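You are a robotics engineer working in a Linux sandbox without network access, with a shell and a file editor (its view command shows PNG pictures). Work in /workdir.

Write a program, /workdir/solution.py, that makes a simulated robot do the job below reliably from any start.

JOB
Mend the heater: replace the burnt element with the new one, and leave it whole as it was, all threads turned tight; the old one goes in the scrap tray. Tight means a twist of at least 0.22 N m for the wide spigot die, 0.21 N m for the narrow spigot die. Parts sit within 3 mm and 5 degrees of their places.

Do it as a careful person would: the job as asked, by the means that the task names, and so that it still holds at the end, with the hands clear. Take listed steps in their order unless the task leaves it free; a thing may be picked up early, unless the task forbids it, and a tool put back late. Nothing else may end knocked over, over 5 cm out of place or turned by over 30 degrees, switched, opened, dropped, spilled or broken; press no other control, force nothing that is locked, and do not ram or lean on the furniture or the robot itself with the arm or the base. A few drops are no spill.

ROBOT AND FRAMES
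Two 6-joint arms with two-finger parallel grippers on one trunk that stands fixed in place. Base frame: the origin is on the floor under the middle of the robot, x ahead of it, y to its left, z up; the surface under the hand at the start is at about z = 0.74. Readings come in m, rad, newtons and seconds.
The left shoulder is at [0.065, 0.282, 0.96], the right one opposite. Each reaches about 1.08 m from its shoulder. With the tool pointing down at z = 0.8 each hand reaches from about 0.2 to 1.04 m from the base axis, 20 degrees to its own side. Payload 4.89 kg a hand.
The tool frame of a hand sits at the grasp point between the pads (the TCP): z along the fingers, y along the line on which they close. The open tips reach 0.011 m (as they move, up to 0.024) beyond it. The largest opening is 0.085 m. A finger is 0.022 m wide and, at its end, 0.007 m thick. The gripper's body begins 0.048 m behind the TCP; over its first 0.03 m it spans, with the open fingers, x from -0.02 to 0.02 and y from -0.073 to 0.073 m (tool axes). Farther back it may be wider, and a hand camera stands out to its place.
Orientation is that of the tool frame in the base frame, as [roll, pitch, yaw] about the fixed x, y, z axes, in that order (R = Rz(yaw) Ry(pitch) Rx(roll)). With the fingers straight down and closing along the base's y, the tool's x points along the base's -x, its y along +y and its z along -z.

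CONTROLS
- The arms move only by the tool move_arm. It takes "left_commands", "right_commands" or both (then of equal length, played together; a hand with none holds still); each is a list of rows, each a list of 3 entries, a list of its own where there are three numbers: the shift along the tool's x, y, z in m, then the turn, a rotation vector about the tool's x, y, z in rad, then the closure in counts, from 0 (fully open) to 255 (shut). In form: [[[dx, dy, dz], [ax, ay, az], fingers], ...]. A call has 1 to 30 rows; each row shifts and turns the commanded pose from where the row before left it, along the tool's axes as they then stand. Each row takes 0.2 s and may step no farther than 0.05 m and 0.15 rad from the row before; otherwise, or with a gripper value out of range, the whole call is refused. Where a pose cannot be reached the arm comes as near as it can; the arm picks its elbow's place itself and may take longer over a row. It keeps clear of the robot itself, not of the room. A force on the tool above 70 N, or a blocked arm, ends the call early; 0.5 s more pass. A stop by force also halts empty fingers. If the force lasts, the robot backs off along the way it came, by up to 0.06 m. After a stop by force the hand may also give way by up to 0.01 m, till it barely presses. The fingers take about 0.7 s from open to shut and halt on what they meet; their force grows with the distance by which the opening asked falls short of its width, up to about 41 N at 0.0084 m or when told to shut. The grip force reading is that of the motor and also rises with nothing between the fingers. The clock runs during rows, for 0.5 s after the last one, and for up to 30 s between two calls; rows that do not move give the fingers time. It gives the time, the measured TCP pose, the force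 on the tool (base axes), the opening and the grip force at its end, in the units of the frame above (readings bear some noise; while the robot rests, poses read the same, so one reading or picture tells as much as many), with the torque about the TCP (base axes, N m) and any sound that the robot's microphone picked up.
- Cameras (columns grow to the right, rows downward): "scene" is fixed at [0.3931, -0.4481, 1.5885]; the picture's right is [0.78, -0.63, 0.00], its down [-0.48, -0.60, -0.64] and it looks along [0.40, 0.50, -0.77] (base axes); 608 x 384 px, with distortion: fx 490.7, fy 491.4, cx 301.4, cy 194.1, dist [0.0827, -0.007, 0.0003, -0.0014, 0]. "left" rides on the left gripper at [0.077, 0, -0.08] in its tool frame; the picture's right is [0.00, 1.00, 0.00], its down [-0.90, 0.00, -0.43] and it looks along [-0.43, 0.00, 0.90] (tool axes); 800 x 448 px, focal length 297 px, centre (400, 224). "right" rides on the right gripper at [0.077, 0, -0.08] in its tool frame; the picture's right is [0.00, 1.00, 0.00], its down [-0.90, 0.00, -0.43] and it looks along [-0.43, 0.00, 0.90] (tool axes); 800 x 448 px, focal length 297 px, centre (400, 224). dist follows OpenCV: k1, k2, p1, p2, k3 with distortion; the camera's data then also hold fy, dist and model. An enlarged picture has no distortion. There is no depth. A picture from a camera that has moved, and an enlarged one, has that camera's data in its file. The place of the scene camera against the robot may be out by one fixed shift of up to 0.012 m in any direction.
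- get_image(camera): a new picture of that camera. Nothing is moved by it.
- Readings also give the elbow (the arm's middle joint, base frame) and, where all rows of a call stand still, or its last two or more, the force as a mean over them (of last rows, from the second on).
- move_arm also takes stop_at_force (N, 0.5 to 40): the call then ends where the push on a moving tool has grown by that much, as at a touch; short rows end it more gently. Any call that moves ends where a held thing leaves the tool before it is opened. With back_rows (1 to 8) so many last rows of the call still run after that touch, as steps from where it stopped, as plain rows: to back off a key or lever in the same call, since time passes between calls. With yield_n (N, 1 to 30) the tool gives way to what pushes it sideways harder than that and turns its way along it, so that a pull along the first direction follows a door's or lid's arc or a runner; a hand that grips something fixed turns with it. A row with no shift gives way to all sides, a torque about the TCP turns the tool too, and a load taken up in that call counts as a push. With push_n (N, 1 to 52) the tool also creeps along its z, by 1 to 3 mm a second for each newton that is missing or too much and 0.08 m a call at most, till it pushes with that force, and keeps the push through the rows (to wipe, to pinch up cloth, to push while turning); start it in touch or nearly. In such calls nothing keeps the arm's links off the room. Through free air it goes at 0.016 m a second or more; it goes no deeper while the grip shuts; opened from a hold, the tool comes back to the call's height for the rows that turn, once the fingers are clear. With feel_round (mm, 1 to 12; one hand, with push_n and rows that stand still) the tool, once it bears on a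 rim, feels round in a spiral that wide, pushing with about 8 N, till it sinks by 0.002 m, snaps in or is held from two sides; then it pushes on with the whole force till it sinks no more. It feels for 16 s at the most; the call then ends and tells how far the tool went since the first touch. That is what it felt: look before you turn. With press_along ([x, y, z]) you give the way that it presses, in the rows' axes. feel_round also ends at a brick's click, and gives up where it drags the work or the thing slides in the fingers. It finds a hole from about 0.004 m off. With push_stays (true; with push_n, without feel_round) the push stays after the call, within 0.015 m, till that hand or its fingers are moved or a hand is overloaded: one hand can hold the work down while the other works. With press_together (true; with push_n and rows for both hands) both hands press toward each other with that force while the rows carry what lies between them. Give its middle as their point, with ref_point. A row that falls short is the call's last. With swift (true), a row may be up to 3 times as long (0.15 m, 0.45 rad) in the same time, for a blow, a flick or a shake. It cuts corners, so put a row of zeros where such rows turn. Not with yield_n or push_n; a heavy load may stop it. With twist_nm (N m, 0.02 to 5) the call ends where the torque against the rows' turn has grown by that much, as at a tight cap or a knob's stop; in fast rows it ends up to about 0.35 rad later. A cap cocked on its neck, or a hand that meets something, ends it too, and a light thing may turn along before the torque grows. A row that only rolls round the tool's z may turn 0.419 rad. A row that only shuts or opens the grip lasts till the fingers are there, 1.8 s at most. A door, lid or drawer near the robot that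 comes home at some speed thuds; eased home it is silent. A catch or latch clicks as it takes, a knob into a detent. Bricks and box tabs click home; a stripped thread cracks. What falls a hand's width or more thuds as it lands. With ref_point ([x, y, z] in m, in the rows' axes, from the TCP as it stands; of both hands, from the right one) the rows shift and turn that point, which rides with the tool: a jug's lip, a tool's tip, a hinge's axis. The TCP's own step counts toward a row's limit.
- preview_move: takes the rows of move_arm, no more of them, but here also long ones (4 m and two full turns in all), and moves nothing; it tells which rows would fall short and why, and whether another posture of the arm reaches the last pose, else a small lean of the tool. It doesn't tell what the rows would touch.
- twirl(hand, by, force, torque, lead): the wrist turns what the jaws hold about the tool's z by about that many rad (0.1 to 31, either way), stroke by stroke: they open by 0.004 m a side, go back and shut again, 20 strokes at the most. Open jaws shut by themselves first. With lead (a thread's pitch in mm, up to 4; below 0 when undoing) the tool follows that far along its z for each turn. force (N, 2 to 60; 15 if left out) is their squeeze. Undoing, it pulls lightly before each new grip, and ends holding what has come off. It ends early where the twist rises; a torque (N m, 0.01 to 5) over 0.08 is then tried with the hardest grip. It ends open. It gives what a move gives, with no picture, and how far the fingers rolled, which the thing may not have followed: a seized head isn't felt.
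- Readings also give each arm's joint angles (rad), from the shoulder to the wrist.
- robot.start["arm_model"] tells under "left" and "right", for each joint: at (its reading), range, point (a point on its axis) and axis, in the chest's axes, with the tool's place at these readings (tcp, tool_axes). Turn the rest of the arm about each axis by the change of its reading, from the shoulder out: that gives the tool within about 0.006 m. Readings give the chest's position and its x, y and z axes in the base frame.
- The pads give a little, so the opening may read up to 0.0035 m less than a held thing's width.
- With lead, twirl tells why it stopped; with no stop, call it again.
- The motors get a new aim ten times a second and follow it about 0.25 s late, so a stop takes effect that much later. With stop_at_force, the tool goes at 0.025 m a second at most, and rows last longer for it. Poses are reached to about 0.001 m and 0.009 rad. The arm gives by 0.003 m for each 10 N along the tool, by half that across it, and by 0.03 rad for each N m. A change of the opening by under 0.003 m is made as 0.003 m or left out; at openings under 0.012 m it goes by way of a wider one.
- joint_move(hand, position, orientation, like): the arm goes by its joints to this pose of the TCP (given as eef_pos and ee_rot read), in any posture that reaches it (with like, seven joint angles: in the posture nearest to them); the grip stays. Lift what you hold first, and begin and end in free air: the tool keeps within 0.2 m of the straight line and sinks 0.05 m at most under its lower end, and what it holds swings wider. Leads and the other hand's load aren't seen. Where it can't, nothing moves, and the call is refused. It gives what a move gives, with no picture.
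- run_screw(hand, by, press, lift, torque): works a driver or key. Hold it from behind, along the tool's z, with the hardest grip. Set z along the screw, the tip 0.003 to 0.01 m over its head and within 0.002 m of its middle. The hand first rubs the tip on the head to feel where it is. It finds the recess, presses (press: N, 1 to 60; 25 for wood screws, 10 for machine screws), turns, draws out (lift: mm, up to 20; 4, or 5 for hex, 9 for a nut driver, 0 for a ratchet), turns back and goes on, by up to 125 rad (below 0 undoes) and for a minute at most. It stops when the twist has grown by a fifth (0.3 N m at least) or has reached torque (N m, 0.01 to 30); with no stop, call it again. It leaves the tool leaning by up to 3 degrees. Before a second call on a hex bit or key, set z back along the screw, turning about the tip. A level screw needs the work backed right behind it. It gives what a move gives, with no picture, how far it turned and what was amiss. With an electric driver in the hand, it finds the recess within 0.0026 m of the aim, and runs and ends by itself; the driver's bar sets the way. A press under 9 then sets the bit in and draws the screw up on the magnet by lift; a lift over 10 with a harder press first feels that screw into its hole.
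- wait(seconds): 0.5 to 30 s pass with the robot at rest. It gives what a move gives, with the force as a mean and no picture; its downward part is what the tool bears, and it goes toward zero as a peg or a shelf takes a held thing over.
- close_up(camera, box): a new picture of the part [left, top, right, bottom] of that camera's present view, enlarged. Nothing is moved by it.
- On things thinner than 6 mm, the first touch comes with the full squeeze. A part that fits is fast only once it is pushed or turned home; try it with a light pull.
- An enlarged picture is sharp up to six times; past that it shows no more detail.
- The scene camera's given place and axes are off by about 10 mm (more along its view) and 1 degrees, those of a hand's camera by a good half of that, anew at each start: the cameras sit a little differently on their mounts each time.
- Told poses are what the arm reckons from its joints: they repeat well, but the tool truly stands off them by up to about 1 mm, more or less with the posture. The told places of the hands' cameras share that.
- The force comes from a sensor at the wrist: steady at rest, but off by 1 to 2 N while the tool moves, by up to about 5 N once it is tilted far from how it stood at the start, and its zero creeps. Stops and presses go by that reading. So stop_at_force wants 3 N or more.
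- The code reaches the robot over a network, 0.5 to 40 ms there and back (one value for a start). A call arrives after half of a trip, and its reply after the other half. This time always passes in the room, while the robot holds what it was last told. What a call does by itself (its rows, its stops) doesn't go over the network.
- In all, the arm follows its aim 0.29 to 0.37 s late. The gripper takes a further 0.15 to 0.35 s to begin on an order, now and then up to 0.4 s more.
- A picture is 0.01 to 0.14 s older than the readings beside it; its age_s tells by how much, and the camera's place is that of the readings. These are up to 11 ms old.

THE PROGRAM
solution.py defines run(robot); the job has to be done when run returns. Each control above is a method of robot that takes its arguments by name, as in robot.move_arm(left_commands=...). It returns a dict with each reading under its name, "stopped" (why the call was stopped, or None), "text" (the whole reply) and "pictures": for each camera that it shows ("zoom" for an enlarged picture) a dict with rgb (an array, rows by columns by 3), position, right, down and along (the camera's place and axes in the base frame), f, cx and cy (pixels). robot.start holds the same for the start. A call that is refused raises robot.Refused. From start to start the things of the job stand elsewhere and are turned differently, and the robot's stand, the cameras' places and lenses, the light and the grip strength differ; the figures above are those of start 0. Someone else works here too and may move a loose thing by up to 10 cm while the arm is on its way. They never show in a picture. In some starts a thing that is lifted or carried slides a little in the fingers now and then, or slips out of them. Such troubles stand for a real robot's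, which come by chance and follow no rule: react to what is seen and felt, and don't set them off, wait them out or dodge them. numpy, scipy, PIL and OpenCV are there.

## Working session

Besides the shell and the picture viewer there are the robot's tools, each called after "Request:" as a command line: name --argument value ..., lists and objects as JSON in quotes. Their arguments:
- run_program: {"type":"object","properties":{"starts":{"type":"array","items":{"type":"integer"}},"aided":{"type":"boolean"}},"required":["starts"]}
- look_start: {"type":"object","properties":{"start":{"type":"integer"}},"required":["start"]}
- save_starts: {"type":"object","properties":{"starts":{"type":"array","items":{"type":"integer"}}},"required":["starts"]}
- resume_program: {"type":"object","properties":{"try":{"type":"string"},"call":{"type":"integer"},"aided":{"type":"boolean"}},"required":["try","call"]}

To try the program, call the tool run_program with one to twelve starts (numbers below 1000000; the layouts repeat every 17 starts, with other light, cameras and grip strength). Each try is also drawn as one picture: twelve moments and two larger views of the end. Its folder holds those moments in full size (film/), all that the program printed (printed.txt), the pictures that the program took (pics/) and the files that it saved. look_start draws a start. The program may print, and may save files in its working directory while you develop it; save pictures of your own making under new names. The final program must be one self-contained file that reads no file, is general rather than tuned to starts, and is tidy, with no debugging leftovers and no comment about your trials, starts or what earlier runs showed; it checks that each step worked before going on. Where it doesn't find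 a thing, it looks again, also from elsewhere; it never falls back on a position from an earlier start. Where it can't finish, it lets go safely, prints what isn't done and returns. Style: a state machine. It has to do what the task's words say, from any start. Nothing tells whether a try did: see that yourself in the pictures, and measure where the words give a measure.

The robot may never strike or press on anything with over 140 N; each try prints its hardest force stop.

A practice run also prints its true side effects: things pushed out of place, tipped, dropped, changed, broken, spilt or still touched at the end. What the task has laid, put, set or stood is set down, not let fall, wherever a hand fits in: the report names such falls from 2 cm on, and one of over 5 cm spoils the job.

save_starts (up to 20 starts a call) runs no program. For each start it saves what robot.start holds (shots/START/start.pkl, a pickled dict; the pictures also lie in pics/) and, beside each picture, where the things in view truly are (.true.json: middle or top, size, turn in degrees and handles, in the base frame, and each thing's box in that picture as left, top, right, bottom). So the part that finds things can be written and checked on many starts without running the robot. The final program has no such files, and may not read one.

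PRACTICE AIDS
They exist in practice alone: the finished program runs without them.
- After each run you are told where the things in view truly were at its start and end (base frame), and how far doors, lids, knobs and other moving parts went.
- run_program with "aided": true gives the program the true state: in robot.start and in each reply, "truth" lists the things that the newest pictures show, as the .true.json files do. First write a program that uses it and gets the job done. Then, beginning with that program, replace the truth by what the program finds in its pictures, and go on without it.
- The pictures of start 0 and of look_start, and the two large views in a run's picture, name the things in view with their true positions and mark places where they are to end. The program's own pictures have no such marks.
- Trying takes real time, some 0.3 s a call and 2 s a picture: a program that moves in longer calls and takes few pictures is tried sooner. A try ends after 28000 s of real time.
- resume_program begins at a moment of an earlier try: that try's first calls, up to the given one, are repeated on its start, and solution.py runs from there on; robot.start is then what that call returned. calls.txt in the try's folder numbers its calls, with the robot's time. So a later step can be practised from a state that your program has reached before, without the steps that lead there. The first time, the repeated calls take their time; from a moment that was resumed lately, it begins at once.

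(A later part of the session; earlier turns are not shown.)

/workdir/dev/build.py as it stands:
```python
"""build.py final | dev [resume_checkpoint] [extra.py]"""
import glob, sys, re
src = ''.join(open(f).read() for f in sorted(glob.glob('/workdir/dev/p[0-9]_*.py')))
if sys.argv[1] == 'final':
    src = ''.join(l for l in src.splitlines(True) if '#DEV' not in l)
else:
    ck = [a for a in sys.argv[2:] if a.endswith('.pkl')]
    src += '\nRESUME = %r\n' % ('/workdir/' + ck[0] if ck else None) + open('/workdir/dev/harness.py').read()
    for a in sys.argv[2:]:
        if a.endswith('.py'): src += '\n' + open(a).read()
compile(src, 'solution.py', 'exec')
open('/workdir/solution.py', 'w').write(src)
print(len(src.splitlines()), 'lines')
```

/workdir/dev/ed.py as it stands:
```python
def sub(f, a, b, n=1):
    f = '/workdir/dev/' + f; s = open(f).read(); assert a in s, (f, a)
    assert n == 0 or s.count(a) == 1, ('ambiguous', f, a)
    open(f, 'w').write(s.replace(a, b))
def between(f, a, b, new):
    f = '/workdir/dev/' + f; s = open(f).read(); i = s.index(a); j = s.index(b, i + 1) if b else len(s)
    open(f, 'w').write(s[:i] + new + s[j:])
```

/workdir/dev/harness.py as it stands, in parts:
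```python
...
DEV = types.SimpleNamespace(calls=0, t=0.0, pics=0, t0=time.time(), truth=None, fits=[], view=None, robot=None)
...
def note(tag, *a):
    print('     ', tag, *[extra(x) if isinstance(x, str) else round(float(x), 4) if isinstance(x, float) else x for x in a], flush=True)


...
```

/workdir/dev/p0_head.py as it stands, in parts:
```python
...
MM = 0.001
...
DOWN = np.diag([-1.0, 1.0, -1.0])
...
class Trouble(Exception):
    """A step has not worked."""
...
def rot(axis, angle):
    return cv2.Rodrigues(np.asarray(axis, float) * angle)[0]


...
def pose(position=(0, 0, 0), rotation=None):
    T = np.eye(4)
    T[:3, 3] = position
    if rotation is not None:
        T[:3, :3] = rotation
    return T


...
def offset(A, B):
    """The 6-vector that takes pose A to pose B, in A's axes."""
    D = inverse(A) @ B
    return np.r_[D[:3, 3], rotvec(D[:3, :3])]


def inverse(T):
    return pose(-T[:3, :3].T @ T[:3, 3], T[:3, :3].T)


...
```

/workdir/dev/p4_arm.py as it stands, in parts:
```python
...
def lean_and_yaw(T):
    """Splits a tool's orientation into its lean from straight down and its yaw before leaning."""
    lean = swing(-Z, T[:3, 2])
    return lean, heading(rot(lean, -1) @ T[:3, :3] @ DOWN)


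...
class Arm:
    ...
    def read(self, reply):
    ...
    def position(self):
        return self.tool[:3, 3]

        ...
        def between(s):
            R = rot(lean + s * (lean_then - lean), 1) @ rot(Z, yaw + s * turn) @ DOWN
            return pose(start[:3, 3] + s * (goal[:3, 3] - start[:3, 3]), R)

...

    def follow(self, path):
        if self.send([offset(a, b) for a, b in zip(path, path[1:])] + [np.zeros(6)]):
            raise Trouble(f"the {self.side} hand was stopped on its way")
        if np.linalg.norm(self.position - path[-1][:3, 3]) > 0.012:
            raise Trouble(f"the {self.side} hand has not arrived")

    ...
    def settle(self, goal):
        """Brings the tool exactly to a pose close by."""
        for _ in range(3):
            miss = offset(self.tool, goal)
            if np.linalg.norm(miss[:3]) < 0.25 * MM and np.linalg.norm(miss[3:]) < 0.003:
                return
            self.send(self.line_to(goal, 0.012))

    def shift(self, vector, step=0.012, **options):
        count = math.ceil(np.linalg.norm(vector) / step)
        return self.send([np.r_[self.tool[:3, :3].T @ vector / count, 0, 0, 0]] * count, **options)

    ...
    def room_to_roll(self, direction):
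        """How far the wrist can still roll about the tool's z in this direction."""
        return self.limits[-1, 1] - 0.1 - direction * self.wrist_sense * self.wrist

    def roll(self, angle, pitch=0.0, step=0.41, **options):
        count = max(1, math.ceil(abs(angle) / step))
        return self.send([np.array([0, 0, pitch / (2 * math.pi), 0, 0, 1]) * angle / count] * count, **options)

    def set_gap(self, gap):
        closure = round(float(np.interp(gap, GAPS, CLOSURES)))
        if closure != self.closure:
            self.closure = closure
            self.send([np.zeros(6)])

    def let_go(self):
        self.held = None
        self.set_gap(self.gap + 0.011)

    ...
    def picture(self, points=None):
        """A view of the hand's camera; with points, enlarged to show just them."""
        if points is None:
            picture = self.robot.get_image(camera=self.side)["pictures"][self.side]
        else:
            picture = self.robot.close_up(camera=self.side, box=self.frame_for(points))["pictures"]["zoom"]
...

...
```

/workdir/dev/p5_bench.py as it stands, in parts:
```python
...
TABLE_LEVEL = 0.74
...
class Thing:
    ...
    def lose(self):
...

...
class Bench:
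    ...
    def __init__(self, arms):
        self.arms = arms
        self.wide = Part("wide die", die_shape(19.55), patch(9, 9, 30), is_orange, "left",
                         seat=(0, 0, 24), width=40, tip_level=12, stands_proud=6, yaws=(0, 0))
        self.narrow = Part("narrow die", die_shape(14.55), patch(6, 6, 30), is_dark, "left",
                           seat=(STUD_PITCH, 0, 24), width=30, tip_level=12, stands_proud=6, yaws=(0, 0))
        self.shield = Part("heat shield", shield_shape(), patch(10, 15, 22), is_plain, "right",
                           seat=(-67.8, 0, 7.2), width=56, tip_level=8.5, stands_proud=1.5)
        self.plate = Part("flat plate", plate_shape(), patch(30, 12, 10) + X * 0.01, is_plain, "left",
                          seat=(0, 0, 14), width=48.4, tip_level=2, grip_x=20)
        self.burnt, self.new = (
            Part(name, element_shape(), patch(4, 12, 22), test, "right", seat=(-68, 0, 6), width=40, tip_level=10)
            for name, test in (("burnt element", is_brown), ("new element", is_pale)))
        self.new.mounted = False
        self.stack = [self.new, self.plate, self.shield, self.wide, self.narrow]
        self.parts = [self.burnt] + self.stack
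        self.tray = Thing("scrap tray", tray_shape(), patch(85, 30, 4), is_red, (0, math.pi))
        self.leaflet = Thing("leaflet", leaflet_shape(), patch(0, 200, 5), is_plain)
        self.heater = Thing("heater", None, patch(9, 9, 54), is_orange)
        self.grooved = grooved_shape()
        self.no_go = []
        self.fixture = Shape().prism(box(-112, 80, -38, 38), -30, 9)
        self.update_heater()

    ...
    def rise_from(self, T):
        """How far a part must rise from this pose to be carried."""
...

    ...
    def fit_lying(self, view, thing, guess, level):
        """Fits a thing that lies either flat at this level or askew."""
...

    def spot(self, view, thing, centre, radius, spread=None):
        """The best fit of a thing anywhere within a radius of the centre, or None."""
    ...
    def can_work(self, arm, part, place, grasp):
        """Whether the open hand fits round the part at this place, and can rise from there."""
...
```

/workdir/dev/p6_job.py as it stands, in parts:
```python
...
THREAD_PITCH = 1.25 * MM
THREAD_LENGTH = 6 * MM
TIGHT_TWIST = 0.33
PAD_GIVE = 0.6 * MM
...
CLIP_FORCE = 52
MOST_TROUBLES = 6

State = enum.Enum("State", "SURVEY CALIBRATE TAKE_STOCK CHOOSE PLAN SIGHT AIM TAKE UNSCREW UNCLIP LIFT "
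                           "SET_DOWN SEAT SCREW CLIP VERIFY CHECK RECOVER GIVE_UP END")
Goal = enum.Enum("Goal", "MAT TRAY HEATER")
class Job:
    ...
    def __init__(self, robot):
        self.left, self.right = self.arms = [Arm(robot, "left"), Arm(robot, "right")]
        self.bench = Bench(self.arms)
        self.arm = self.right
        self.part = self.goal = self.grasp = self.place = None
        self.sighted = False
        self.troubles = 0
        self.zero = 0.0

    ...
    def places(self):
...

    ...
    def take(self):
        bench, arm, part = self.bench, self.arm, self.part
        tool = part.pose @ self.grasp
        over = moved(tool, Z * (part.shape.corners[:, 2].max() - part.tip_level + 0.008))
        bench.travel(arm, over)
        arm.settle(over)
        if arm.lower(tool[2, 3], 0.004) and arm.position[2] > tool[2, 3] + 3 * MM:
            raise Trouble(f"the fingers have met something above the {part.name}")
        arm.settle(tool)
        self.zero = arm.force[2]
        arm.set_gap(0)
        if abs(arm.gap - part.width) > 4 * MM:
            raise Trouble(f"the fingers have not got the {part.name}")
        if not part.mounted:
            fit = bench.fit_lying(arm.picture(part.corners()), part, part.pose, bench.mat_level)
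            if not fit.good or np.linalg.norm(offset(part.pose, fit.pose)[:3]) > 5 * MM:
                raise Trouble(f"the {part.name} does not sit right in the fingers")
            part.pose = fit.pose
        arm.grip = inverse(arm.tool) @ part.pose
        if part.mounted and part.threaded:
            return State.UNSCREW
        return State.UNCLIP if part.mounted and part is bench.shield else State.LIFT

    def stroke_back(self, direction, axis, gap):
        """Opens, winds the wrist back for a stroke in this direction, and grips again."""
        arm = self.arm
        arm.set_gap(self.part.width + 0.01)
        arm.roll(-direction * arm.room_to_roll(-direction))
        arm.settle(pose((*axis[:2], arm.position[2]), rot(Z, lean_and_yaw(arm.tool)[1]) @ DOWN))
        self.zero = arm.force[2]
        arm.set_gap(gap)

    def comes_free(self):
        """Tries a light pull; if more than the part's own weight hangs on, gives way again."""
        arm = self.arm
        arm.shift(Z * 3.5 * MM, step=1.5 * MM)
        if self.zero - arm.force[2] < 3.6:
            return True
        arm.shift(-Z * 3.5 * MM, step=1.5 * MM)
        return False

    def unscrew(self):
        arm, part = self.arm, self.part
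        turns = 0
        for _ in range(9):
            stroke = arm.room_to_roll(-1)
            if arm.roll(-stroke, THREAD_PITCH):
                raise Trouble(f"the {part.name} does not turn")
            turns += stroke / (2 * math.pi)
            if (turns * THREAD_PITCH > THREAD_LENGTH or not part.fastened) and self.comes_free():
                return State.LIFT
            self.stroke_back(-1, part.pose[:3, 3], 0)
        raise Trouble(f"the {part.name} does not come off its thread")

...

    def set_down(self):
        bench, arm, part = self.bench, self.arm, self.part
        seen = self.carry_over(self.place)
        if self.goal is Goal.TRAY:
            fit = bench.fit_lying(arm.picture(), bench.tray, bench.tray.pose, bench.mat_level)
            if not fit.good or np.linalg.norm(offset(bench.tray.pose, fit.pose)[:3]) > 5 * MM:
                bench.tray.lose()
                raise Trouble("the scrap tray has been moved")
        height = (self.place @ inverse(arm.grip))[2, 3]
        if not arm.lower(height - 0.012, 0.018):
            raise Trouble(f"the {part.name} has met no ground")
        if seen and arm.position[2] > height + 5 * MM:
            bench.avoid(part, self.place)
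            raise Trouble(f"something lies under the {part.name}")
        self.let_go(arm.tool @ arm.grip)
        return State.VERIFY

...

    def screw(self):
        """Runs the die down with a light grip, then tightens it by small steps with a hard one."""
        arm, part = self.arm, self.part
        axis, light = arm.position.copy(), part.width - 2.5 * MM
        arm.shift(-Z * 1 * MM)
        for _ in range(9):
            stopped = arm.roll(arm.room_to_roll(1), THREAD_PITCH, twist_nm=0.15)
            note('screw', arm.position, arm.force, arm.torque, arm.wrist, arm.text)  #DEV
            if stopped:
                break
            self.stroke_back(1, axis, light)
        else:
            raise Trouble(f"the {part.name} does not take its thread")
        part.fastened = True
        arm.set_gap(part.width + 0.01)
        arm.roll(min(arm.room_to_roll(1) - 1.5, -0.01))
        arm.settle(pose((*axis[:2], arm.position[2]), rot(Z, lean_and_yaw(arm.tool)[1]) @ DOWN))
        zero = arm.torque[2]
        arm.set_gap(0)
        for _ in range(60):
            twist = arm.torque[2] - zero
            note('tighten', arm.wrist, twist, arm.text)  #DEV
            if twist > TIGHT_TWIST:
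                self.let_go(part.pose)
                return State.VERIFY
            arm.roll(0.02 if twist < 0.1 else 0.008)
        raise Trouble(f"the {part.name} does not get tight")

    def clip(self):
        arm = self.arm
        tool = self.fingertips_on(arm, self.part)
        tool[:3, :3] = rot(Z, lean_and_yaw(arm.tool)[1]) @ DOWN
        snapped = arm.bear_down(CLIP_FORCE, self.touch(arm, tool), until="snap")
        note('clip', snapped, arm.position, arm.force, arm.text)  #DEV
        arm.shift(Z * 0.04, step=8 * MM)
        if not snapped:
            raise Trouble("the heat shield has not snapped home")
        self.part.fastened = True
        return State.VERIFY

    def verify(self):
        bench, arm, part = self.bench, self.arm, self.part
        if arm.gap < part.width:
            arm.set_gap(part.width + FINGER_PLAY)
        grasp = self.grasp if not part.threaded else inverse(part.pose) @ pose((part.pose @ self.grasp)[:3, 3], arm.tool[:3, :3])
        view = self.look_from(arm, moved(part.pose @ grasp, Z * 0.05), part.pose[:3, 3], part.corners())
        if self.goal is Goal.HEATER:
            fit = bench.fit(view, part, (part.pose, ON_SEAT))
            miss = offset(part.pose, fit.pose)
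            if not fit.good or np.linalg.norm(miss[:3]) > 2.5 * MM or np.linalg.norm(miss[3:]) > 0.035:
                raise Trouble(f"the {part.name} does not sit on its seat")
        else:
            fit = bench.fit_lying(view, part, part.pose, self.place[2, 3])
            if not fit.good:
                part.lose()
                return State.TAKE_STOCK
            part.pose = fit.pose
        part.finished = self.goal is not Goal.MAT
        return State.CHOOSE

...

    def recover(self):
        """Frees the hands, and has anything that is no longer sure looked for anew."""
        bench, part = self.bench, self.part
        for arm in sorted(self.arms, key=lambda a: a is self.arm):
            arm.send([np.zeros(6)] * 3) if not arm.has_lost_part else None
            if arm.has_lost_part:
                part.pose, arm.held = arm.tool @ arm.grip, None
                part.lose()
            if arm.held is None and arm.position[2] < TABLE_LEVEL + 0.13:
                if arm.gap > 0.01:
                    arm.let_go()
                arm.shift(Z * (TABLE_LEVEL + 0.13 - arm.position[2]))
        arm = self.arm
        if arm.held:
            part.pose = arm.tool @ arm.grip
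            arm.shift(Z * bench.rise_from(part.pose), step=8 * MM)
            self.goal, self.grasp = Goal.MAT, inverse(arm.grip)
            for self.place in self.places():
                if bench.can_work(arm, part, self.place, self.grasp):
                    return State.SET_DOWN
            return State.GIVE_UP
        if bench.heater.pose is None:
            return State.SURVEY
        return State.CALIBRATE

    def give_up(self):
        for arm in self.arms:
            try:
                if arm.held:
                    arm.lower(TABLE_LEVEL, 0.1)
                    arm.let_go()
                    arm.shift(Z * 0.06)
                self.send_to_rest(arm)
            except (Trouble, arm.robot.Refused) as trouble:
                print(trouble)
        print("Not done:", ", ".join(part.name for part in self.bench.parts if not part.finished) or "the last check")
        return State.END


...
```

```bash
cd /workdir/dev
python3 - <<'EOF'
from ed import *
sub('p5_bench.py', 'stands_proud=6', 'stands_proud=5', 0)
sub('p6_job.py', 'THREAD_LENGTH = 6 * MM\n', 'THREAD_TURNS = 4\n')
sub('p6_job.py', '(turns * THREAD_PITCH > THREAD_LENGTH or not part.fastened)', '(turns > THREAD_TURNS + 0.1 or not part.fastened)')
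sub('p6_job.py', 'SET_DOWN SEAT SCREW CLIP', 'SET_DOWN SEAT SCREW TIGHTEN CLIP')
between('p6_job.py', '    def screw(self):', '    def clip(self):', '''    def screw(self):
        """Runs the die down its thread, the last half turn slowly, till it begins to bear."""
        arm, part = self.arm, self.part
        arm.shift(-Z * 1 * MM)
        axis, angle, brisk = arm.position.copy(), 0.0, (THREAD_TURNS - 0.5) * 2 * math.pi
        while angle < brisk + 4 * math.pi:
            if arm.room_to_roll(1) < 0.3:
                self.stroke_back(1, axis, part.width - 2.5 * MM)
            wrist = arm.wrist
            if angle < brisk - 0.2:
                stopped = arm.roll(min(arm.room_to_roll(1), brisk - angle), THREAD_PITCH, twist_nm=0.15)
            else:
                stopped = arm.roll(min(arm.room_to_roll(1), 1.8), THREAD_PITCH, step=0.06, twist_nm=0.1)
            angle += abs(arm.wrist - wrist)
            note('screw', angle, arm.position, arm.force, arm.torque, arm.wrist, arm.text)  #DEV
            if stopped or abs(arm.torque[2] - self.zero_twist) > 0.12:
                part.fastened = True
                return State.TIGHTEN
        raise Trouble(f"the {part.name} does not take its thread")

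    def tighten(self):
        """Grips the die anew, hard, and turns it by small steps till the twist is ample."""
        arm, part = self.arm, self.part
        for _ in range(4):
            self.stroke_back(1, arm.position.copy(), 0, room=1.2)
            for _ in range(40):
                twist = arm.torque[2] - self.zero_twist
                note('tighten', arm.wrist, twist, arm.text)  #DEV
                if twist > TIGHT_TWIST:
                    self.let_go(part.pose)
                    return State.VERIFY
                arm.roll(0.028 if twist < 0.24 else 0.014)
        raise Trouble(f"the {part.name} does not get tight")

''')
between('p6_job.py', '    def stroke_back(self', '    def comes_free', '''    def stroke_back(self, direction, axis, gap, room=2 * math.pi):
        """Opens, winds the wrist back to make room for a stroke in this direction, and grips again."""
        arm = self.arm
        arm.set_gap(self.part.width + 0.01)
        back = min(arm.room_to_roll(-direction), room - arm.room_to_roll(direction))
        if back > 0:
            arm.roll(-direction * back)
        arm.settle(pose((*axis[:2], arm.position[2]), rot(Z, lean_and_yaw(arm.tool)[1]) @ DOWN))
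        self.grip_at(gap)

    def grip_at(self, gap):
        """Notes what the wrist's sensor reads with free fingers, then closes them."""
        self.zero, self.zero_twist = self.arm.force[2], self.arm.torque[2]
        self.arm.set_gap(gap)

''')
sub('p6_job.py', '''        self.zero = arm.force[2]
        arm.set_gap(0)
        if abs(arm.gap''', '''        self.grip_at(0)
        if abs(arm.gap''')
sub('p6_job.py', "self.zero = 0.0", "self.zero = self.zero_twist = 0.0")
sub('p6_job.py', '''        part.finished = self.goal is not Goal.MAT
        return State.CHOOSE''', '''        part.finished = self.goal is not Goal.MAT
        return State.TAKE_STOCK''')
sub('p6_job.py', '''            fit = bench.fit_lying(arm.picture(), bench.tray, bench.tray.pose, bench.mat_level)
            if not fit.good or np.linalg.norm(offset(bench.tray.pose, fit.pose)[:3]) > 5 * MM:
                bench.tray.lose()
                raise Trouble("the scrap tray has been moved")
''', '''            was = bench.tray.pose
            fit = bench.spot(arm.picture(), bench.tray, was[:3, 3], 0.14)
            if fit is None:
                bench.tray.lose()
                raise Trouble("the scrap tray has gone")
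            bench.tray.pose = fit.pose
            if np.linalg.norm(offset(was, fit.pose)[:2]) > 5 * MM or abs(math.sin(offset(was, fit.pose)[5])) > 0.05:
                return self.find_place()
''')
sub('p6_job.py', '''    def set_down(self):''', '''    def find_place(self):
        """Chooses anew where to put the part that is in the hand; failing the goal, on the mat."""
        arm = self.arm
        self.part.pose, self.grasp = arm.tool @ arm.grip, inverse(arm.grip)
        for self.goal in (self.goal, Goal.MAT):
            for self.place in self.places():
                if self.bench.can_work(arm, self.part, self.place, self.grasp):
                    return State.SET_DOWN
        return State.GIVE_UP

    def set_down(self):''')
between('p6_job.py', '    def recover(self):', '    def give_up(self):', '''    def recover(self):
        """Frees the hands, and has anything that is no longer sure looked for anew."""
        bench, part = self.bench, self.part
        for arm in sorted(self.arms, key=lambda a: a is self.arm):
            arm.wait()
            if arm.has_lost_part:
                part.pose, arm.held = arm.tool @ arm.grip, None
                part.lose()
            if arm.held:
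                arm.shift(Z * bench.rise_from(arm.tool @ arm.grip), step=8 * MM)
                self.goal = Goal.MAT
                return self.find_place()
            if arm.position[2] < CLEAR_HEIGHT:
                if arm.gap > 0.01:
                    arm.let_go()
                arm.shift(Z * (CLEAR_HEIGHT - arm.position[2]))
        return State.SURVEY if bench.heater.pose is None else State.CALIBRATE

''')
sub('p6_job.py', 'MOST_TROUBLES =', 'CLEAR_HEIGHT = TABLE_LEVEL + 0.13\nMOST_TROUBLES =')
sub('p4_arm.py', '''    def follow(self, path):''', '''    def wait(self):
        self.read(self.robot.wait(seconds=1))

    def follow(self, path):''')
EOF
python3 build.py dev
```

```text
1766 lines
```

Request:
run_program --starts '[12,2,14,6]' --aided true

```text
start 12: the program ran to its end; ended at 306 s after 183 calls; force stops 0; side effects: none; picture: runs/014_start12/film.png
truly, at the start (base frame, m): element middle [0.91, -0.18, 0.76], turned -77.0 degrees; flat plate half middle [0.884, 0.063, 0.799], turned -90.0 degrees; perforated heat shield middle [0.884, -0.028, 0.799], turned -90.0 degrees; wide spigot die middle [0.884, 0.04, 0.819], turned -90.0 degrees; narrow spigot die middle [0.884, 0.106, 0.819], turned -90.0 degrees; scrap top [0.799, -0.203, 0.754], turned -90.0 degrees; scrap tray middle [0.799, -0.203, 0.762], turned -90.0 degrees; grooved plate half middle [0.884, 0.041, 0.797], turned -90.0 degrees
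truly, at the end (base frame, m): element middle [0.91, -0.18, 0.76], turned -77.0 degrees; flat plate half middle [0.884, 0.063, 0.799], turned -89.0 degrees; perforated heat shield middle [0.885, -0.028, 0.799], turned -89.0 degrees; wide spigot die middle [0.78, 0.025, 0.765], turned -177.0 degrees; narrow spigot die middle [0.795, 0.1, 0.765], turned -174.0 degrees; burnt element middle [0.884, 0.048, 0.796], turned -89.0 degrees; scrap top [0.799, -0.203, 0.754], turned -90.0 degrees; scrap tray middle [0.799, -0.203, 0.762], turned -90.0 degrees
ment [0.884, 0.048, 0.796] -89.0 0 [0.784, 0.808]
      truth grooved plate half [0.884, 0.041, 0.797] -89.0 0 [0.78, 0.814]
      fit p22 wide die      IN_GRIP    q0.45 s0.80 (777.3 26.7 784.4 | -0.1 0.0 0.3) d=[-1.   0.1 -0.3  0.5 -1.5  0. ] col=[84 65 28]
      fit p22 wide die      SLID       q0.70 s0.80 (777.8 26.8 783.1 | 0.3 0.2 0.3) d=[-0.5  0.2 -1.6  6.6  0.7 -0. ] col=[84 64 29]
[168 t274 r404] VERIFY wide die MAT left
      truth wide spigot die [0.78, 0.025, 0.765] -177.0 0 [0.75, 0.78]
      fit p23 wide die      LEVEL      q0.69 s1.00 (779.5 26.0 748.8 | 0.0 0.0 -0.3) d=[ 0.2  0.1 -0.1  0.1  0.2 -0. ] col=[157 125  66]
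      fit p23 wide die      ASKEW      q0.69 s1.00 (779.5 26.0 748.8 | 0.1 0.2 -0.3) d=[ 0.1  0.2 -0.7  4.8  5.1  0. ] col=[158 125  66]
[170 t275 r406] TAKE_STOCK wide die MAT left
[170 t275 r406] CHOOSE wide die MAT left
[170 t275 r406] PLAN heat shield MAT left
PLAN: no hand can take the heat shield to the mat
[170 t275 r407] RECOVER heat shield MAT left
[174 t283 r413] CALIBRATE heat shield MAT left
[174 t283 r413] TAKE_STOCK heat shield MAT left
[174 t283 r413] CHOOSE heat shield MAT left
[174 t283 r413] PLAN heat shield MAT left
PLAN: no hand can take the heat shield to the mat
[174 t283 r414] RECOVER heat shield MAT left
[176 t287 r418] CALIBRATE heat shield MAT left
[176 t287 r418] TAKE_STOCK heat shield MAT left
[176 t287 r418] CHOOSE heat shield MAT left
[176 t287 r418] PLAN heat shield MAT left
PLAN: no hand can take the heat shield to the mat
[176 t287 r419] RECOVER heat shield MAT left
[178 t292 r423] CALIBRATE heat shield MAT left
[178 t292 r423] TAKE_STOCK heat shield MAT left
[178 t292 r423] CHOOSE heat shield MAT left
[178 t292 r423] PLAN heat shield MAT left
PLAN: no hand can take the heat shield to the mat
[178 t292 r424] RECOVER heat shield MAT left
[180 t296 r428] CALIBRATE heat shield MAT left
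[180 t296 r428] TAKE_STOCK heat shield MAT left
[180 t296 r428] CHOOSE heat shield MAT left
[180 t296 r428] PLAN heat shield MAT left
PLAN: no hand can take the heat shield to the mat
[180 t296 r429] RECOVER heat shield MAT left
[182 t301 r433] CALIBRATE heat shield MAT left
[182 t301 r433] TAKE_STOCK heat shield MAT left
[182 t301 r433] CHOOSE heat shield MAT left
[182 t301 r433] PLAN heat shield MAT left
PLAN: no hand can take the heat shield to the mat
[182 t301 r434] GIVE_UP heat shield MAT left
Not done: burnt element, new element, flat plate, heat shield, wide die, narrow die
done: calls 183 sim 305.8 real 438

start 2: the program ran to its end; ended at 638 s after 405 calls; force stops 0; side effects: none; picture: runs/014_start2/film.png
truly, at the start (base frame, m): element middle [0.84, -0.266, 0.757], turned 126.0 degrees; flat plate half middle [0.634, 0.063, 0.799], turned -90.0 degrees; perforated heat shield middle [0.634, -0.028, 0.799], turned -90.0 degrees; wide spigot die middle [0.634, 0.04, 0.819], turned -90.0 degrees; narrow spigot die middle [0.634, 0.106, 0.819], turned -90.0 degrees; burnt element middle [0.634, 0.047, 0.796], turned -90.0 degrees; scrap top [0.549, -0.203, 0.754], turned -90.0 degrees; scrap tray middle [0.549, -0.203, 0.762], turned -90.0 degrees; grooved plate half middle [0.634, 0.041, 0.797], turned -90.0 degrees; rework kit board middle [0.644, 0.042, 0.765], turned -90.0 degrees; rework kit leaflet middle [0.925, 0.044, 0.873], turned -88.0 degrees
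truly, at the end (base frame, m): element middle [0.634, 0.048, 0.796], turned -89.0 degrees; flat plate half middle [0.634, 0.064, 0.799], turned -90.0 degrees; perforated heat shield middle [0.636, -0.232, 0.761], turned -89.0 degrees; wide spigot die middle [0.529, 0.024, 0.765], turned -176.0 degrees; narrow spigot die middle [0.544, 0.099, 0.765], turned -175.0 degrees; burnt element middle [0.549, -0.2, 0.764], turned -90.0 degrees; scrap top [0.549, -0.203, 0.754], turned -90.0 degrees; scrap tray middle [0.549, -0.203, 0.762], turned -90.0 degrees; grooved plate half middle [0.635, 0.041, 0.797], turned -89.0 degrees; rework kit board middle [0.644, 0.042, 0.765], turned -90.0 degrees
t plate half [0.634, 0.064, 0.799] -90.0 0 [0.794, 0.804]
      fit p52 flat plate    ON_SEAT    q0.75 s1.00 (634.0 40.7 793.7 | -0.1 -0.2 90.3) d=[ 0.3  0.4 -0.3 -0.9 -2.8 -4.9] col=[130 136 140]
[375 t594 r839] TAKE_STOCK flat plate HEATER left
[375 t594 r839] CHOOSE flat plate HEATER left
[375 t594 r839] PLAN heat shield HEATER left
[375 t594 r839] SIGHT heat shield HEATER right
      fit p53 heater        IN_FIXTURE q0.74 s1.00 (634.0 41.0 780.0 | -0.0 0.0 90.9) d=[ 0.7  0.4 -0.  -0.   0.   4.7] col=[164 176 188]
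[379 t602 r846] PLAN heat shield HEATER right
[379 t602 r846] AIM heat shield HEATER right
      fit p54 heat shield   LEVEL      q0.95 s1.00 (664.6 -139.4 749.9 | 0.0 0.0 89.8) d=[-0.3 -0.1 -0.1  0.   0.2  0.1] col=[180 214 235]
[382 t605 r848] TAKE heat shield HEATER right
TAKE: the fingers have not got the heat shield
[391 t616 r857] RECOVER heat shield HEATER right
[394 t622 r861] CALIBRATE heat shield HEATER right
[394 t622 r861] TAKE_STOCK heat shield HEATER right
[394 t622 r861] CHOOSE heat shield HEATER right
[394 t622 r861] PLAN heat shield HEATER right
[394 t622 r861] SIGHT heat shield HEATER right
      truth perforated heat shield [0.636, -0.232, 0.761] -89.0 0 [0.75, 0.772]
      fit p55 heater        IN_FIXTURE q0.71 s1.00 (634.0 40.8 780.0 | -0.0 0.0 90.9) d=[-0.2 -0.  -0.  -0.   0.   0.2] col=[165 178 190]
[397 t625 r864] PLAN heat shield HEATER right
[397 t625 r864] AIM heat shield HEATER right
      fit p56 heat shield   LEVEL      q0.00 s1.00 (664.2 -139.1 750.0 | -0.0 0.0 89.9) d=[ 0.3  0.3  0.  -0.   0.   2.9] col=[ 96 101 106]
      fit p56 heat shield   ASKEW      q0.00 s1.00 (665.2 -140.0 749.7 | 0.2 -0.3 90.0) d=[-0.6 -0.7 -0.2  3.6 -4.7  4.4] col=[ 98 103 107]
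[400 t629 r866] TAKE_STOCK heat shield HEATER right
      fit p57 heat shield   LEVEL      q0.81 s1.00 (636.0 -230.9 750.1 | -0.0 0.0 91.6) d=[  0.5   0.6   0.1  -0.1   0.1 -72. ] col=[127 148 157]
[402 t632 r869] CHOOSE heat shield HEATER right
[402 t632 r869] PLAN heat shield HEATER right
PLAN: no hand can take the heat shield to the heater
[402 t632 r869] RECOVER heat shield HEATER right
[404 t636 r871] CALIBRATE heat shield HEATER right
[404 t636 r871] TAKE_STOCK heat shield HEATER right
[404 t636 r871] CHOOSE heat shield HEATER right
[404 t636 r871] PLAN heat shield HEATER right
PLAN: no hand can take the heat shield to the heater
[404 t636 r871] GIVE_UP heat shield HEATER right
Not done: heat shield, wide die, narrow die
done: calls 405 sim 638.1 real 873

start 14: the program ran to its end; ended at 821 s after 661 calls; force stops 0; side effects: none; picture: runs/014_start14/film.png
truly, at the start (base frame, m): element middle [0.908, -0.249, 0.76], turned 164.0 degrees; flat plate half middle [0.734, 0.063, 0.799], turned -90.0 degrees; perforated heat shield middle [0.734, -0.028, 0.799], turned -90.0 degrees; wide spigot die middle [0.734, 0.04, 0.819], turned -90.0 degrees; narrow spigot die middle [0.734, 0.106, 0.819], turned -90.0 degrees; scrap top [0.639, 0.058, 0.754], turned 98.0 degrees; scrap tray middle [0.639, 0.058, 0.762], turned 98.0 degrees; grooved plate half middle [0.734, 0.041, 0.797], turned -90.0 degrees; rework kit board middle [0.744, 0.042, 0.765], turned -90.0 degrees
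truly, at the end (base frame, m): element middle [0.908, -0.249, 0.76], turned 164.0 degrees; flat plate half middle [0.838, 0.062, 0.755], turned -90.0 degrees; perforated heat shield middle [0.707, -0.139, 0.761], turned -90.0 degrees; wide spigot die middle [0.627, 0.264, 0.765], turned -175.0 degrees; narrow spigot die middle [0.644, 0.1, 0.769], turned -175.0 degrees; burnt element middle [0.639, 0.06, 0.787], turned -81.0 degrees; scrap top [0.639, 0.059, 0.754], turned 98.0 degrees; scrap tray middle [0.639, 0.059, 0.762], turned 98.0 degrees
 0.1   3.2   8.2 -12. ] col=[192 116 112]
[644 t798 r1110] SET_DOWN burnt element TRAY right
      truth burnt element [0.645, 0.013, 0.796] -82.0 0 [0.784, 0.809]
      fit p137 burnt element IN_GRIP    q0.84 s0.59 (655.7 -61.8 784.6 | -0.2 -0.0 98.4) d=[-0.1 -0.1 -0.   0.1  0.5  0.1] col=[94 80 60]
      truth burnt element [0.646, 0.012, 0.796] -82.0 0 [0.784, 0.808]
      fit p138 scrap tray    LEVEL      q0.95 s0.48 (638.7 58.3 749.4 | -0.0 0.0 98.4) d=[  -0.1   -4.8    0.1    0.     0.1 -104.3] col=[173  86  81]
[650 t804 r1117] SET_DOWN burnt element TRAY right
      truth burnt element [0.638, 0.062, 0.796] -82.0 1 [0.784, 0.809]
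      fit p139 burnt element IN_GRIP    q0.82 s0.60 (648.6 -12.8 784.2 | 0.0 -0.3 98.5) d=[ 0.1  0.2 -0.1  0.   0.7  1.1] col=[89 74 55]
      truth burnt element [0.64, 0.062, 0.796] -82.0 0 [0.784, 0.809]
      fit p140 scrap tray    LEVEL      q0.55 s0.55 (634.4 86.5 749.2 | 0.0 0.0 98.4) d=[ -0.   -1.8  -0.2   0.    0.  -13.3] col=[158  85  81]
      fit p140 scrap tray    ASKEW      q0.54 s0.53 (634.4 86.5 748.9 | 0.2 0.4 98.4) d=[ -0.   -1.7  -0.5   4.3   7.4 -13.2] col=[158  88  84]
      fit p140 scrap tray    LEVEL      q0.61 s0.69 (638.8 56.6 749.3 | 0.0 0.0 98.4) d=[ -0.   -2.2  -0.1   0.    0.1 -13.2] col=[175  87  85]
      fit p140 scrap tray    ASKEW      q0.59 s0.71 (638.8 56.6 749.2 | 0.3 0.4 98.4) d=[ -0.   -2.2  -0.2   5.    7.2 -13.1] col=[175  87  85]
      fit p140 scrap tray    LEVEL      q0.61 s0.69 (639.8 50.4 749.3 | 0.0 0.0 98.4) d=[ -0.   -1.1  -0.1   0.    0.2 -13.3] col=[178  98  93]
      fit p140 scrap tray    ASKEW      q0.61 s0.69 (639.7 50.4 749.2 | 0.1 0.4 98.4) d=[ -0.   -1.1  -0.2   2.6   7.3 -13.1] col=[178 100  94]
      fit p140 scrap tray    LEVEL      q0.59 s0.50 (645.6 10.4 749.3 | 0.0 0.0 98.4) d=[ -0.   -1.   -0.1   0.    0.2 -13.3] col=[159  96  94]
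      fit p140 scrap tray    ASKEW      q0.58 s0.50 (645.6 10.4 749.4 | 0.1 0.5 98.4) d=[ -0.   -1.    0.    2.1   8.  -12.9] col=[159  99  97]
      fit p140 scrap tray    LEVEL      q0.61 s0.51 (641.5 38.4 749.3 | 0.0 0.0 98.4) d=[ 0.  -0.9 -0.1  0.   0.2 32. ] col=[186  87  81]
      fit p140 scrap tray    ASKEW      q0.62 s0.51 (641.5 38.4 749.3 | 0.1 0.4 98.4) d=[ 0.  -0.9 -0.1  2.   7.6 32.2] col=[186  87  82]
SET_DOWN: something lies under the burnt element
[657 t812 r1128] GIVE_UP burnt element TRAY right
Not done: burnt element, new element, flat plate, heat shield, wide die, narrow die
done: calls 661 sim 821.1 real 1139

start 6: the program ran to its end; ended at 805 s after 505 calls; force stops 0; side effects: none; picture: runs/014_start6/film.png
truly, at the start (base frame, m): element middle [0.87, -0.224, 0.76], turned -179.0 degrees; flat plate half middle [0.684, 0.063, 0.799], turned -90.0 degrees; perforated heat shield middle [0.684, -0.028, 0.799], turned -90.0 degrees; wide spigot die middle [0.684, 0.04, 0.819], turned -90.0 degrees; narrow spigot die middle [0.684, 0.106, 0.819], turned -90.0 degrees; burnt element middle [0.684, 0.047, 0.796], turned -90.0 degrees; scrap top [0.697, -0.215, 0.754], turned -108.0 degrees; scrap tray middle [0.697, -0.215, 0.762], turned -108.0 degrees; grooved plate half middle [0.684, 0.041, 0.797], turned -90.0 degrees; rework kit board middle [0.694, 0.042, 0.765], turned -90.0 degrees
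truly, at the end (base frame, m): element middle [0.683, 0.047, 0.796], turned -91.0 degrees; flat plate half middle [0.684, 0.063, 0.799], turned -91.0 degrees; perforated heat shield middle [0.683, -0.028, 0.799], turned -91.0 degrees; wide spigot die middle [0.684, 0.04, 0.819], turned 178.0 degrees; narrow spigot die middle [0.685, 0.106, 0.819], turned 177.0 degrees; burnt element middle [0.699, -0.212, 0.764], turned -108.0 degrees; scrap top [0.697, -0.215, 0.754], turned -108.0 degrees; scrap tray middle [0.697, -0.215, 0.762], turned -108.0 degrees; grooved plate half middle [0.684, 0.041, 0.797], turned -91.0 degrees
59] LIFT narrow die HEATER left
[446 t703 r963] SEAT narrow die HEATER left
      truth narrow spigot die [0.684, 0.106, 0.836] -175.0 0 [0.82, 0.851]
      fit p57 narrow die    IN_GRIP    q0.71 s0.68 (684.1 105.8 821.2 | -0.2 -0.2 -0.2) d=[-0.3  0.1 -0.1 -0.2 -0.1  0. ] col=[33 29 23]
      fit p57 narrow die    SLID       q0.71 s0.68 (684.3 105.8 820.8 | -0.3 0.1 -0.2) d=[-0.2  0.1 -0.6 -1.   4.3  0. ] col=[33 30 23]
      seat 0.2242 [-0.5  0.   0.9] stopped in row 12 (left hand): the force on the tool changed by as much as was asked; the commanded pose now lies on the row's line, as far along as the tool got
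[452 t712 r974] SCREW narrow die HEATER left
      screw 3.241 [0.684  0.1058 0.845 ] [-0.9  1.2  2.5] [-0.13 -0.08  0.03] -2.958 
      screw 9.158 [0.685  0.1056 0.8428] [0.2 0.  2.7] [0.07 0.   0.03] -2.964 
      screw 15.073 [0.6844 0.1052 0.8411] [ 0.2 -0.4  0.1] [0.06 0.02 0.04] -2.958 
      screw 20.981 [0.6851 0.1061 0.8401] [-0.1 -0.8  2.7] [0.05 0.01 0.04] -2.951 
      screw 21.993 [0.6843 0.1057 0.8393] [-1.3  0.2  2.3] [ 0.1  -0.17  0.03] 1.948 
      screw 23.796 [0.6844 0.1058 0.839 ] [-3.4  1.8  0.6] [-0.03 -0.03  0.03] 0.145 
      screw 25.206 [0.6844 0.1056 0.8389] [-1.1 -0.8  0.4] [ 0.03  0.01 -0.18] -1.265 stopped in row 26 (left hand): the torque grew by the amount asked; the commanded pose is now the measured one
[485 t778 r1079] TIGHTEN narrow die HEATER left
      tighten -1.251 -0.01 
      tighten -1.278 0.2 
      tighten -1.306 0.25 
      tighten -1.316 0.27 
      tighten -1.33 0.31 
      tighten -1.342 0.32 
      tighten -1.356 0.35 
[498 t792 r1098] VERIFY narrow die HEATER left
      truth element [0.683, 0.047, 0.796] -91.0 0 [0.784, 0.808]
      truth flat plate half [0.684, 0.063, 0.799] -91.0 0 [0.794, 0.804]
      truth perforated heat shield [0.683, -0.028, 0.799] -91.0 0 [0.787, 0.81]
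      truth narrow spigot die [0.685, 0.106, 0.819] 177.0 0 [0.804, 0.834]
      truth grooved plate half [0.684, 0.041, 0.797] -91.0 0 [0.78, 0.814]
      fit p58 narrow die    ON_SEAT    q0.63 s0.83 (684.8 105.7 804.6 | 0.0 -0.0 0.0) d=[ 0.4 -0.   0.   0.4 -0.3  0. ] col=[59 55 50]
[500 t793 r1099] TAKE_STOCK narrow die HEATER left
[500 t793 r1099] CHOOSE narrow die HEATER left
[500 t793 r1099] CHECK narrow die HEATER left
      fit p59 heater        IN_FIXTURE q0.66 s1.00 (684.1 39.9 780.5 | 0.0 0.0 89.2) d=[  0.3   0.3   0.    0.    0.  -12.7] col=[130 104  49]
The heater is mended.
done: calls 505 sim 804.8 real 1106
```

```bash
cd /workdir/runs; ls; for d in 01[4-7]_*; do echo == $d; grep -v "^      \(fit\|truth\|tighten\|screw\|  view\)" $d/printed.txt | grep -v "^\[" | cut -c1-200; done
```

```text
002_start1
003_start1
004_start1
005_start1
006_start1
007_start1
008_start1
009_start1
010_start1
011_start1
012_start1
013_start1
014_start12
014_start14
014_start2
014_start6
== 014_start12
      calibrated right q0.82 (884.1 39.9 780.8 | 0.0 0.0 89.9) [-1.4 -1.7 12.  -1.5 -1.1  0.4]
      calibrated left q0.77 (883.9 40.9 778.9 | 0.0 -0.0 89.8) [ 3.3  8.9 -0.8  2.3 -6.4 -7.5]
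PLAN: no hand can take the heat shield to the mat
PLAN: no hand can take the heat shield to the mat
PLAN: no hand can take the heat shield to the mat
PLAN: no hand can take the heat shield to the mat
PLAN: no hand can take the heat shield to the mat
PLAN: no hand can take the heat shield to the mat
Not done: burnt element, new element, flat plate, heat shield, wide die, narrow die
done: calls 183 sim 305.8 real 438
== 014_start14
      calibrated right q0.79 (733.7 39.7 779.0 | 0.0 0.0 90.0) [-3.6 -6.4 -0.6  1.9 -3.6 -3. ]
      calibrated left q0.80 (733.7 40.6 780.8 | 0.0 0.0 90.1) [  1.7  -1.8  -5.7 -15.7  -2.    3.6]
SET_DOWN: something lies under the wide die
      pull [ 0.7341 -0.0284  0.8151] [ 5.1  1.7 -3.9] 0.056 
      pull [ 0.7341 -0.0284  0.8151] [ 5.6  2.2 -7.9] 0.056 
      pull [ 0.7341 -0.0284  0.8151] [  6.4   2.4 -11.8] 0.056 
      !! call 203 heard: pop
      pull [ 0.7336 -0.0286  0.8237] [ 1.1 -0.2 -0.9] 0.056 heard: pop
SET_DOWN: something lies under the burnt element
SET_DOWN: something lies under the burnt element
SET_DOWN: something lies under the burnt element
SET_DOWN: something lies under the burnt element
SET_DOWN: something lies under the burnt element
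Not done: burnt element, new element, flat plate, heat shield, wide die, narrow die
done: calls 661 sim 821.1 real 1139
== 014_start2
      calibrated right q0.75 (633.9 40.2 780.0 | 0.0 0.0 90.0) [-1.3  7.  -2.5  5.6 -4.8 11.8]
      calibrated left q0.78 (633.8 40.1 780.0 | 0.0 -0.0 89.9) [ 3.3  4.5 10.9  6.7 -1.5  4.9]
      pull [ 0.6351 -0.0273  0.8151] [ 4.4  1.1 -3.9] 0.056 
      pull [ 0.6351 -0.0273  0.8151] [ 5.4  1.6 -8.5] 0.056 
      pull [ 0.6351 -0.0273  0.8151] [  6.8   2.3 -12.7] 0.056 
      !! call 191 heard: pop
      pull [ 0.6353 -0.0275  0.8235] [-0.4  0.  -1. ] 0.056 heard: pop
      !! call 221 stopped in row 11 (left hand): the held thing left the tool; the commanded pose is now the measured one
SET_DOWN: the left hand was stopped on its way
      seat -0.6115 [ 0.8 -1.3 -0.1] stopped in row 27 (right hand): the force on the tool changed by as much as was asked; the commanded pose now lies on the row's line, as far along as the tool got
      seat 9.0308 [ 0.3  1.4 -1.5] stopped in row 17 (left hand): the force on the tool changed by as much as was asked; the commanded pose now lies on the row's line, as far along as the tool got
      !! call 310 the left tool went since the first touch: [0.0012, 0.0021, -0.0001] | stopped in row 3 (left hand): it sank and bears again, or is held from two sides; the commanded pose is now the 
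      felt 4.4308 [0.6351 0.0635 0.8219] [-0.9  0.3  0.7] the left tool went since the first touch: [0.0012, 0.0021, -0.0001] | stopped in row 3 (left hand): it sank and bears again, or is held from t
SEAT: the flat plate does not go onto its seat
      !! call 341 stopped in row 5 (left hand): the held thing left the tool; the commanded pose is now the measured one
SEAT: the flat plate has slipped out of the fingers
      seat -0.4662 [ 0.6  0.2 -0.9] stopped in row 25 (left hand): the force on the tool changed by as much as was asked; the commanded pose now lies on the row's line, as far along as the tool got
TAKE: the fingers have not got the heat shield
PLAN: no hand can take the heat shield to the heater
PLAN: no hand can take the heat shield to the heater
Not done: heat shield, wide die, narrow die
done: calls 405 sim 638.1 real 873
== 014_start6
      calibrated right q0.75 (684.3 39.9 780.5 | 0.0 0.0 90.2) [ 1.3  2.1  4.5 -0.1 12.4  7.1]
      calibrated left q0.80 (684.0 39.7 780.6 | 0.0 0.0 90.1) [-0.6  1.6 -1.3  0.6 -4.4  2.6]
      pull [ 0.6857 -0.0284  0.8161] [ 4.8  0.6 -3.9] 0.0559 
      pull [ 0.6857 -0.0284  0.8161] [ 6.2  1.2 -8.1] 0.0559 
      pull [ 0.6857 -0.0284  0.8161] [  7.5   1.9 -12.3] 0.0559 
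      !! call 193 heard: pop
      pull [ 0.6856 -0.0283  0.8241] [ 0.6  0.  -0.6] 0.0559 heard: pop
      seat -0.5915 [ 0.3 -0.3  1. ] stopped in row 27 (right hand): the force on the tool changed by as much as was asked; the commanded pose now lies on the row's line, as far along as the tool got
      seat -0.5492 [-0.1 -0.6  0. ] stopped in row 25 (left hand): the force on the tool changed by as much as was asked; the commanded pose now lies on the row's line, as far along as the tool got
      seat -0.3234 [ 0.3 -0.4  1.2] stopped in row 26 (right hand): the force on the tool changed by as much as was asked; the commanded pose now lies on the row's line, as far along as the tool got
      !! call 355 heard: snap
      clip True [ 0.6856 -0.0279  0.8334] [-5.2 -2.1 22.2] heard: snap
      seat 0.0859 [0.3 0.2 0.7] stopped in row 13 (left hand): the force on the tool changed by as much as was asked; the commanded pose now lies on the row's line, as far along as the tool got
      seat 0.2242 [-0.5  0.   0.9] stopped in row 12 (left hand): the force on the tool changed by as much as was asked; the commanded pose now lies on the row's line, as far along as the tool got
The heater is mended.
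done: calls 505 sim 804.8 real 1106
```

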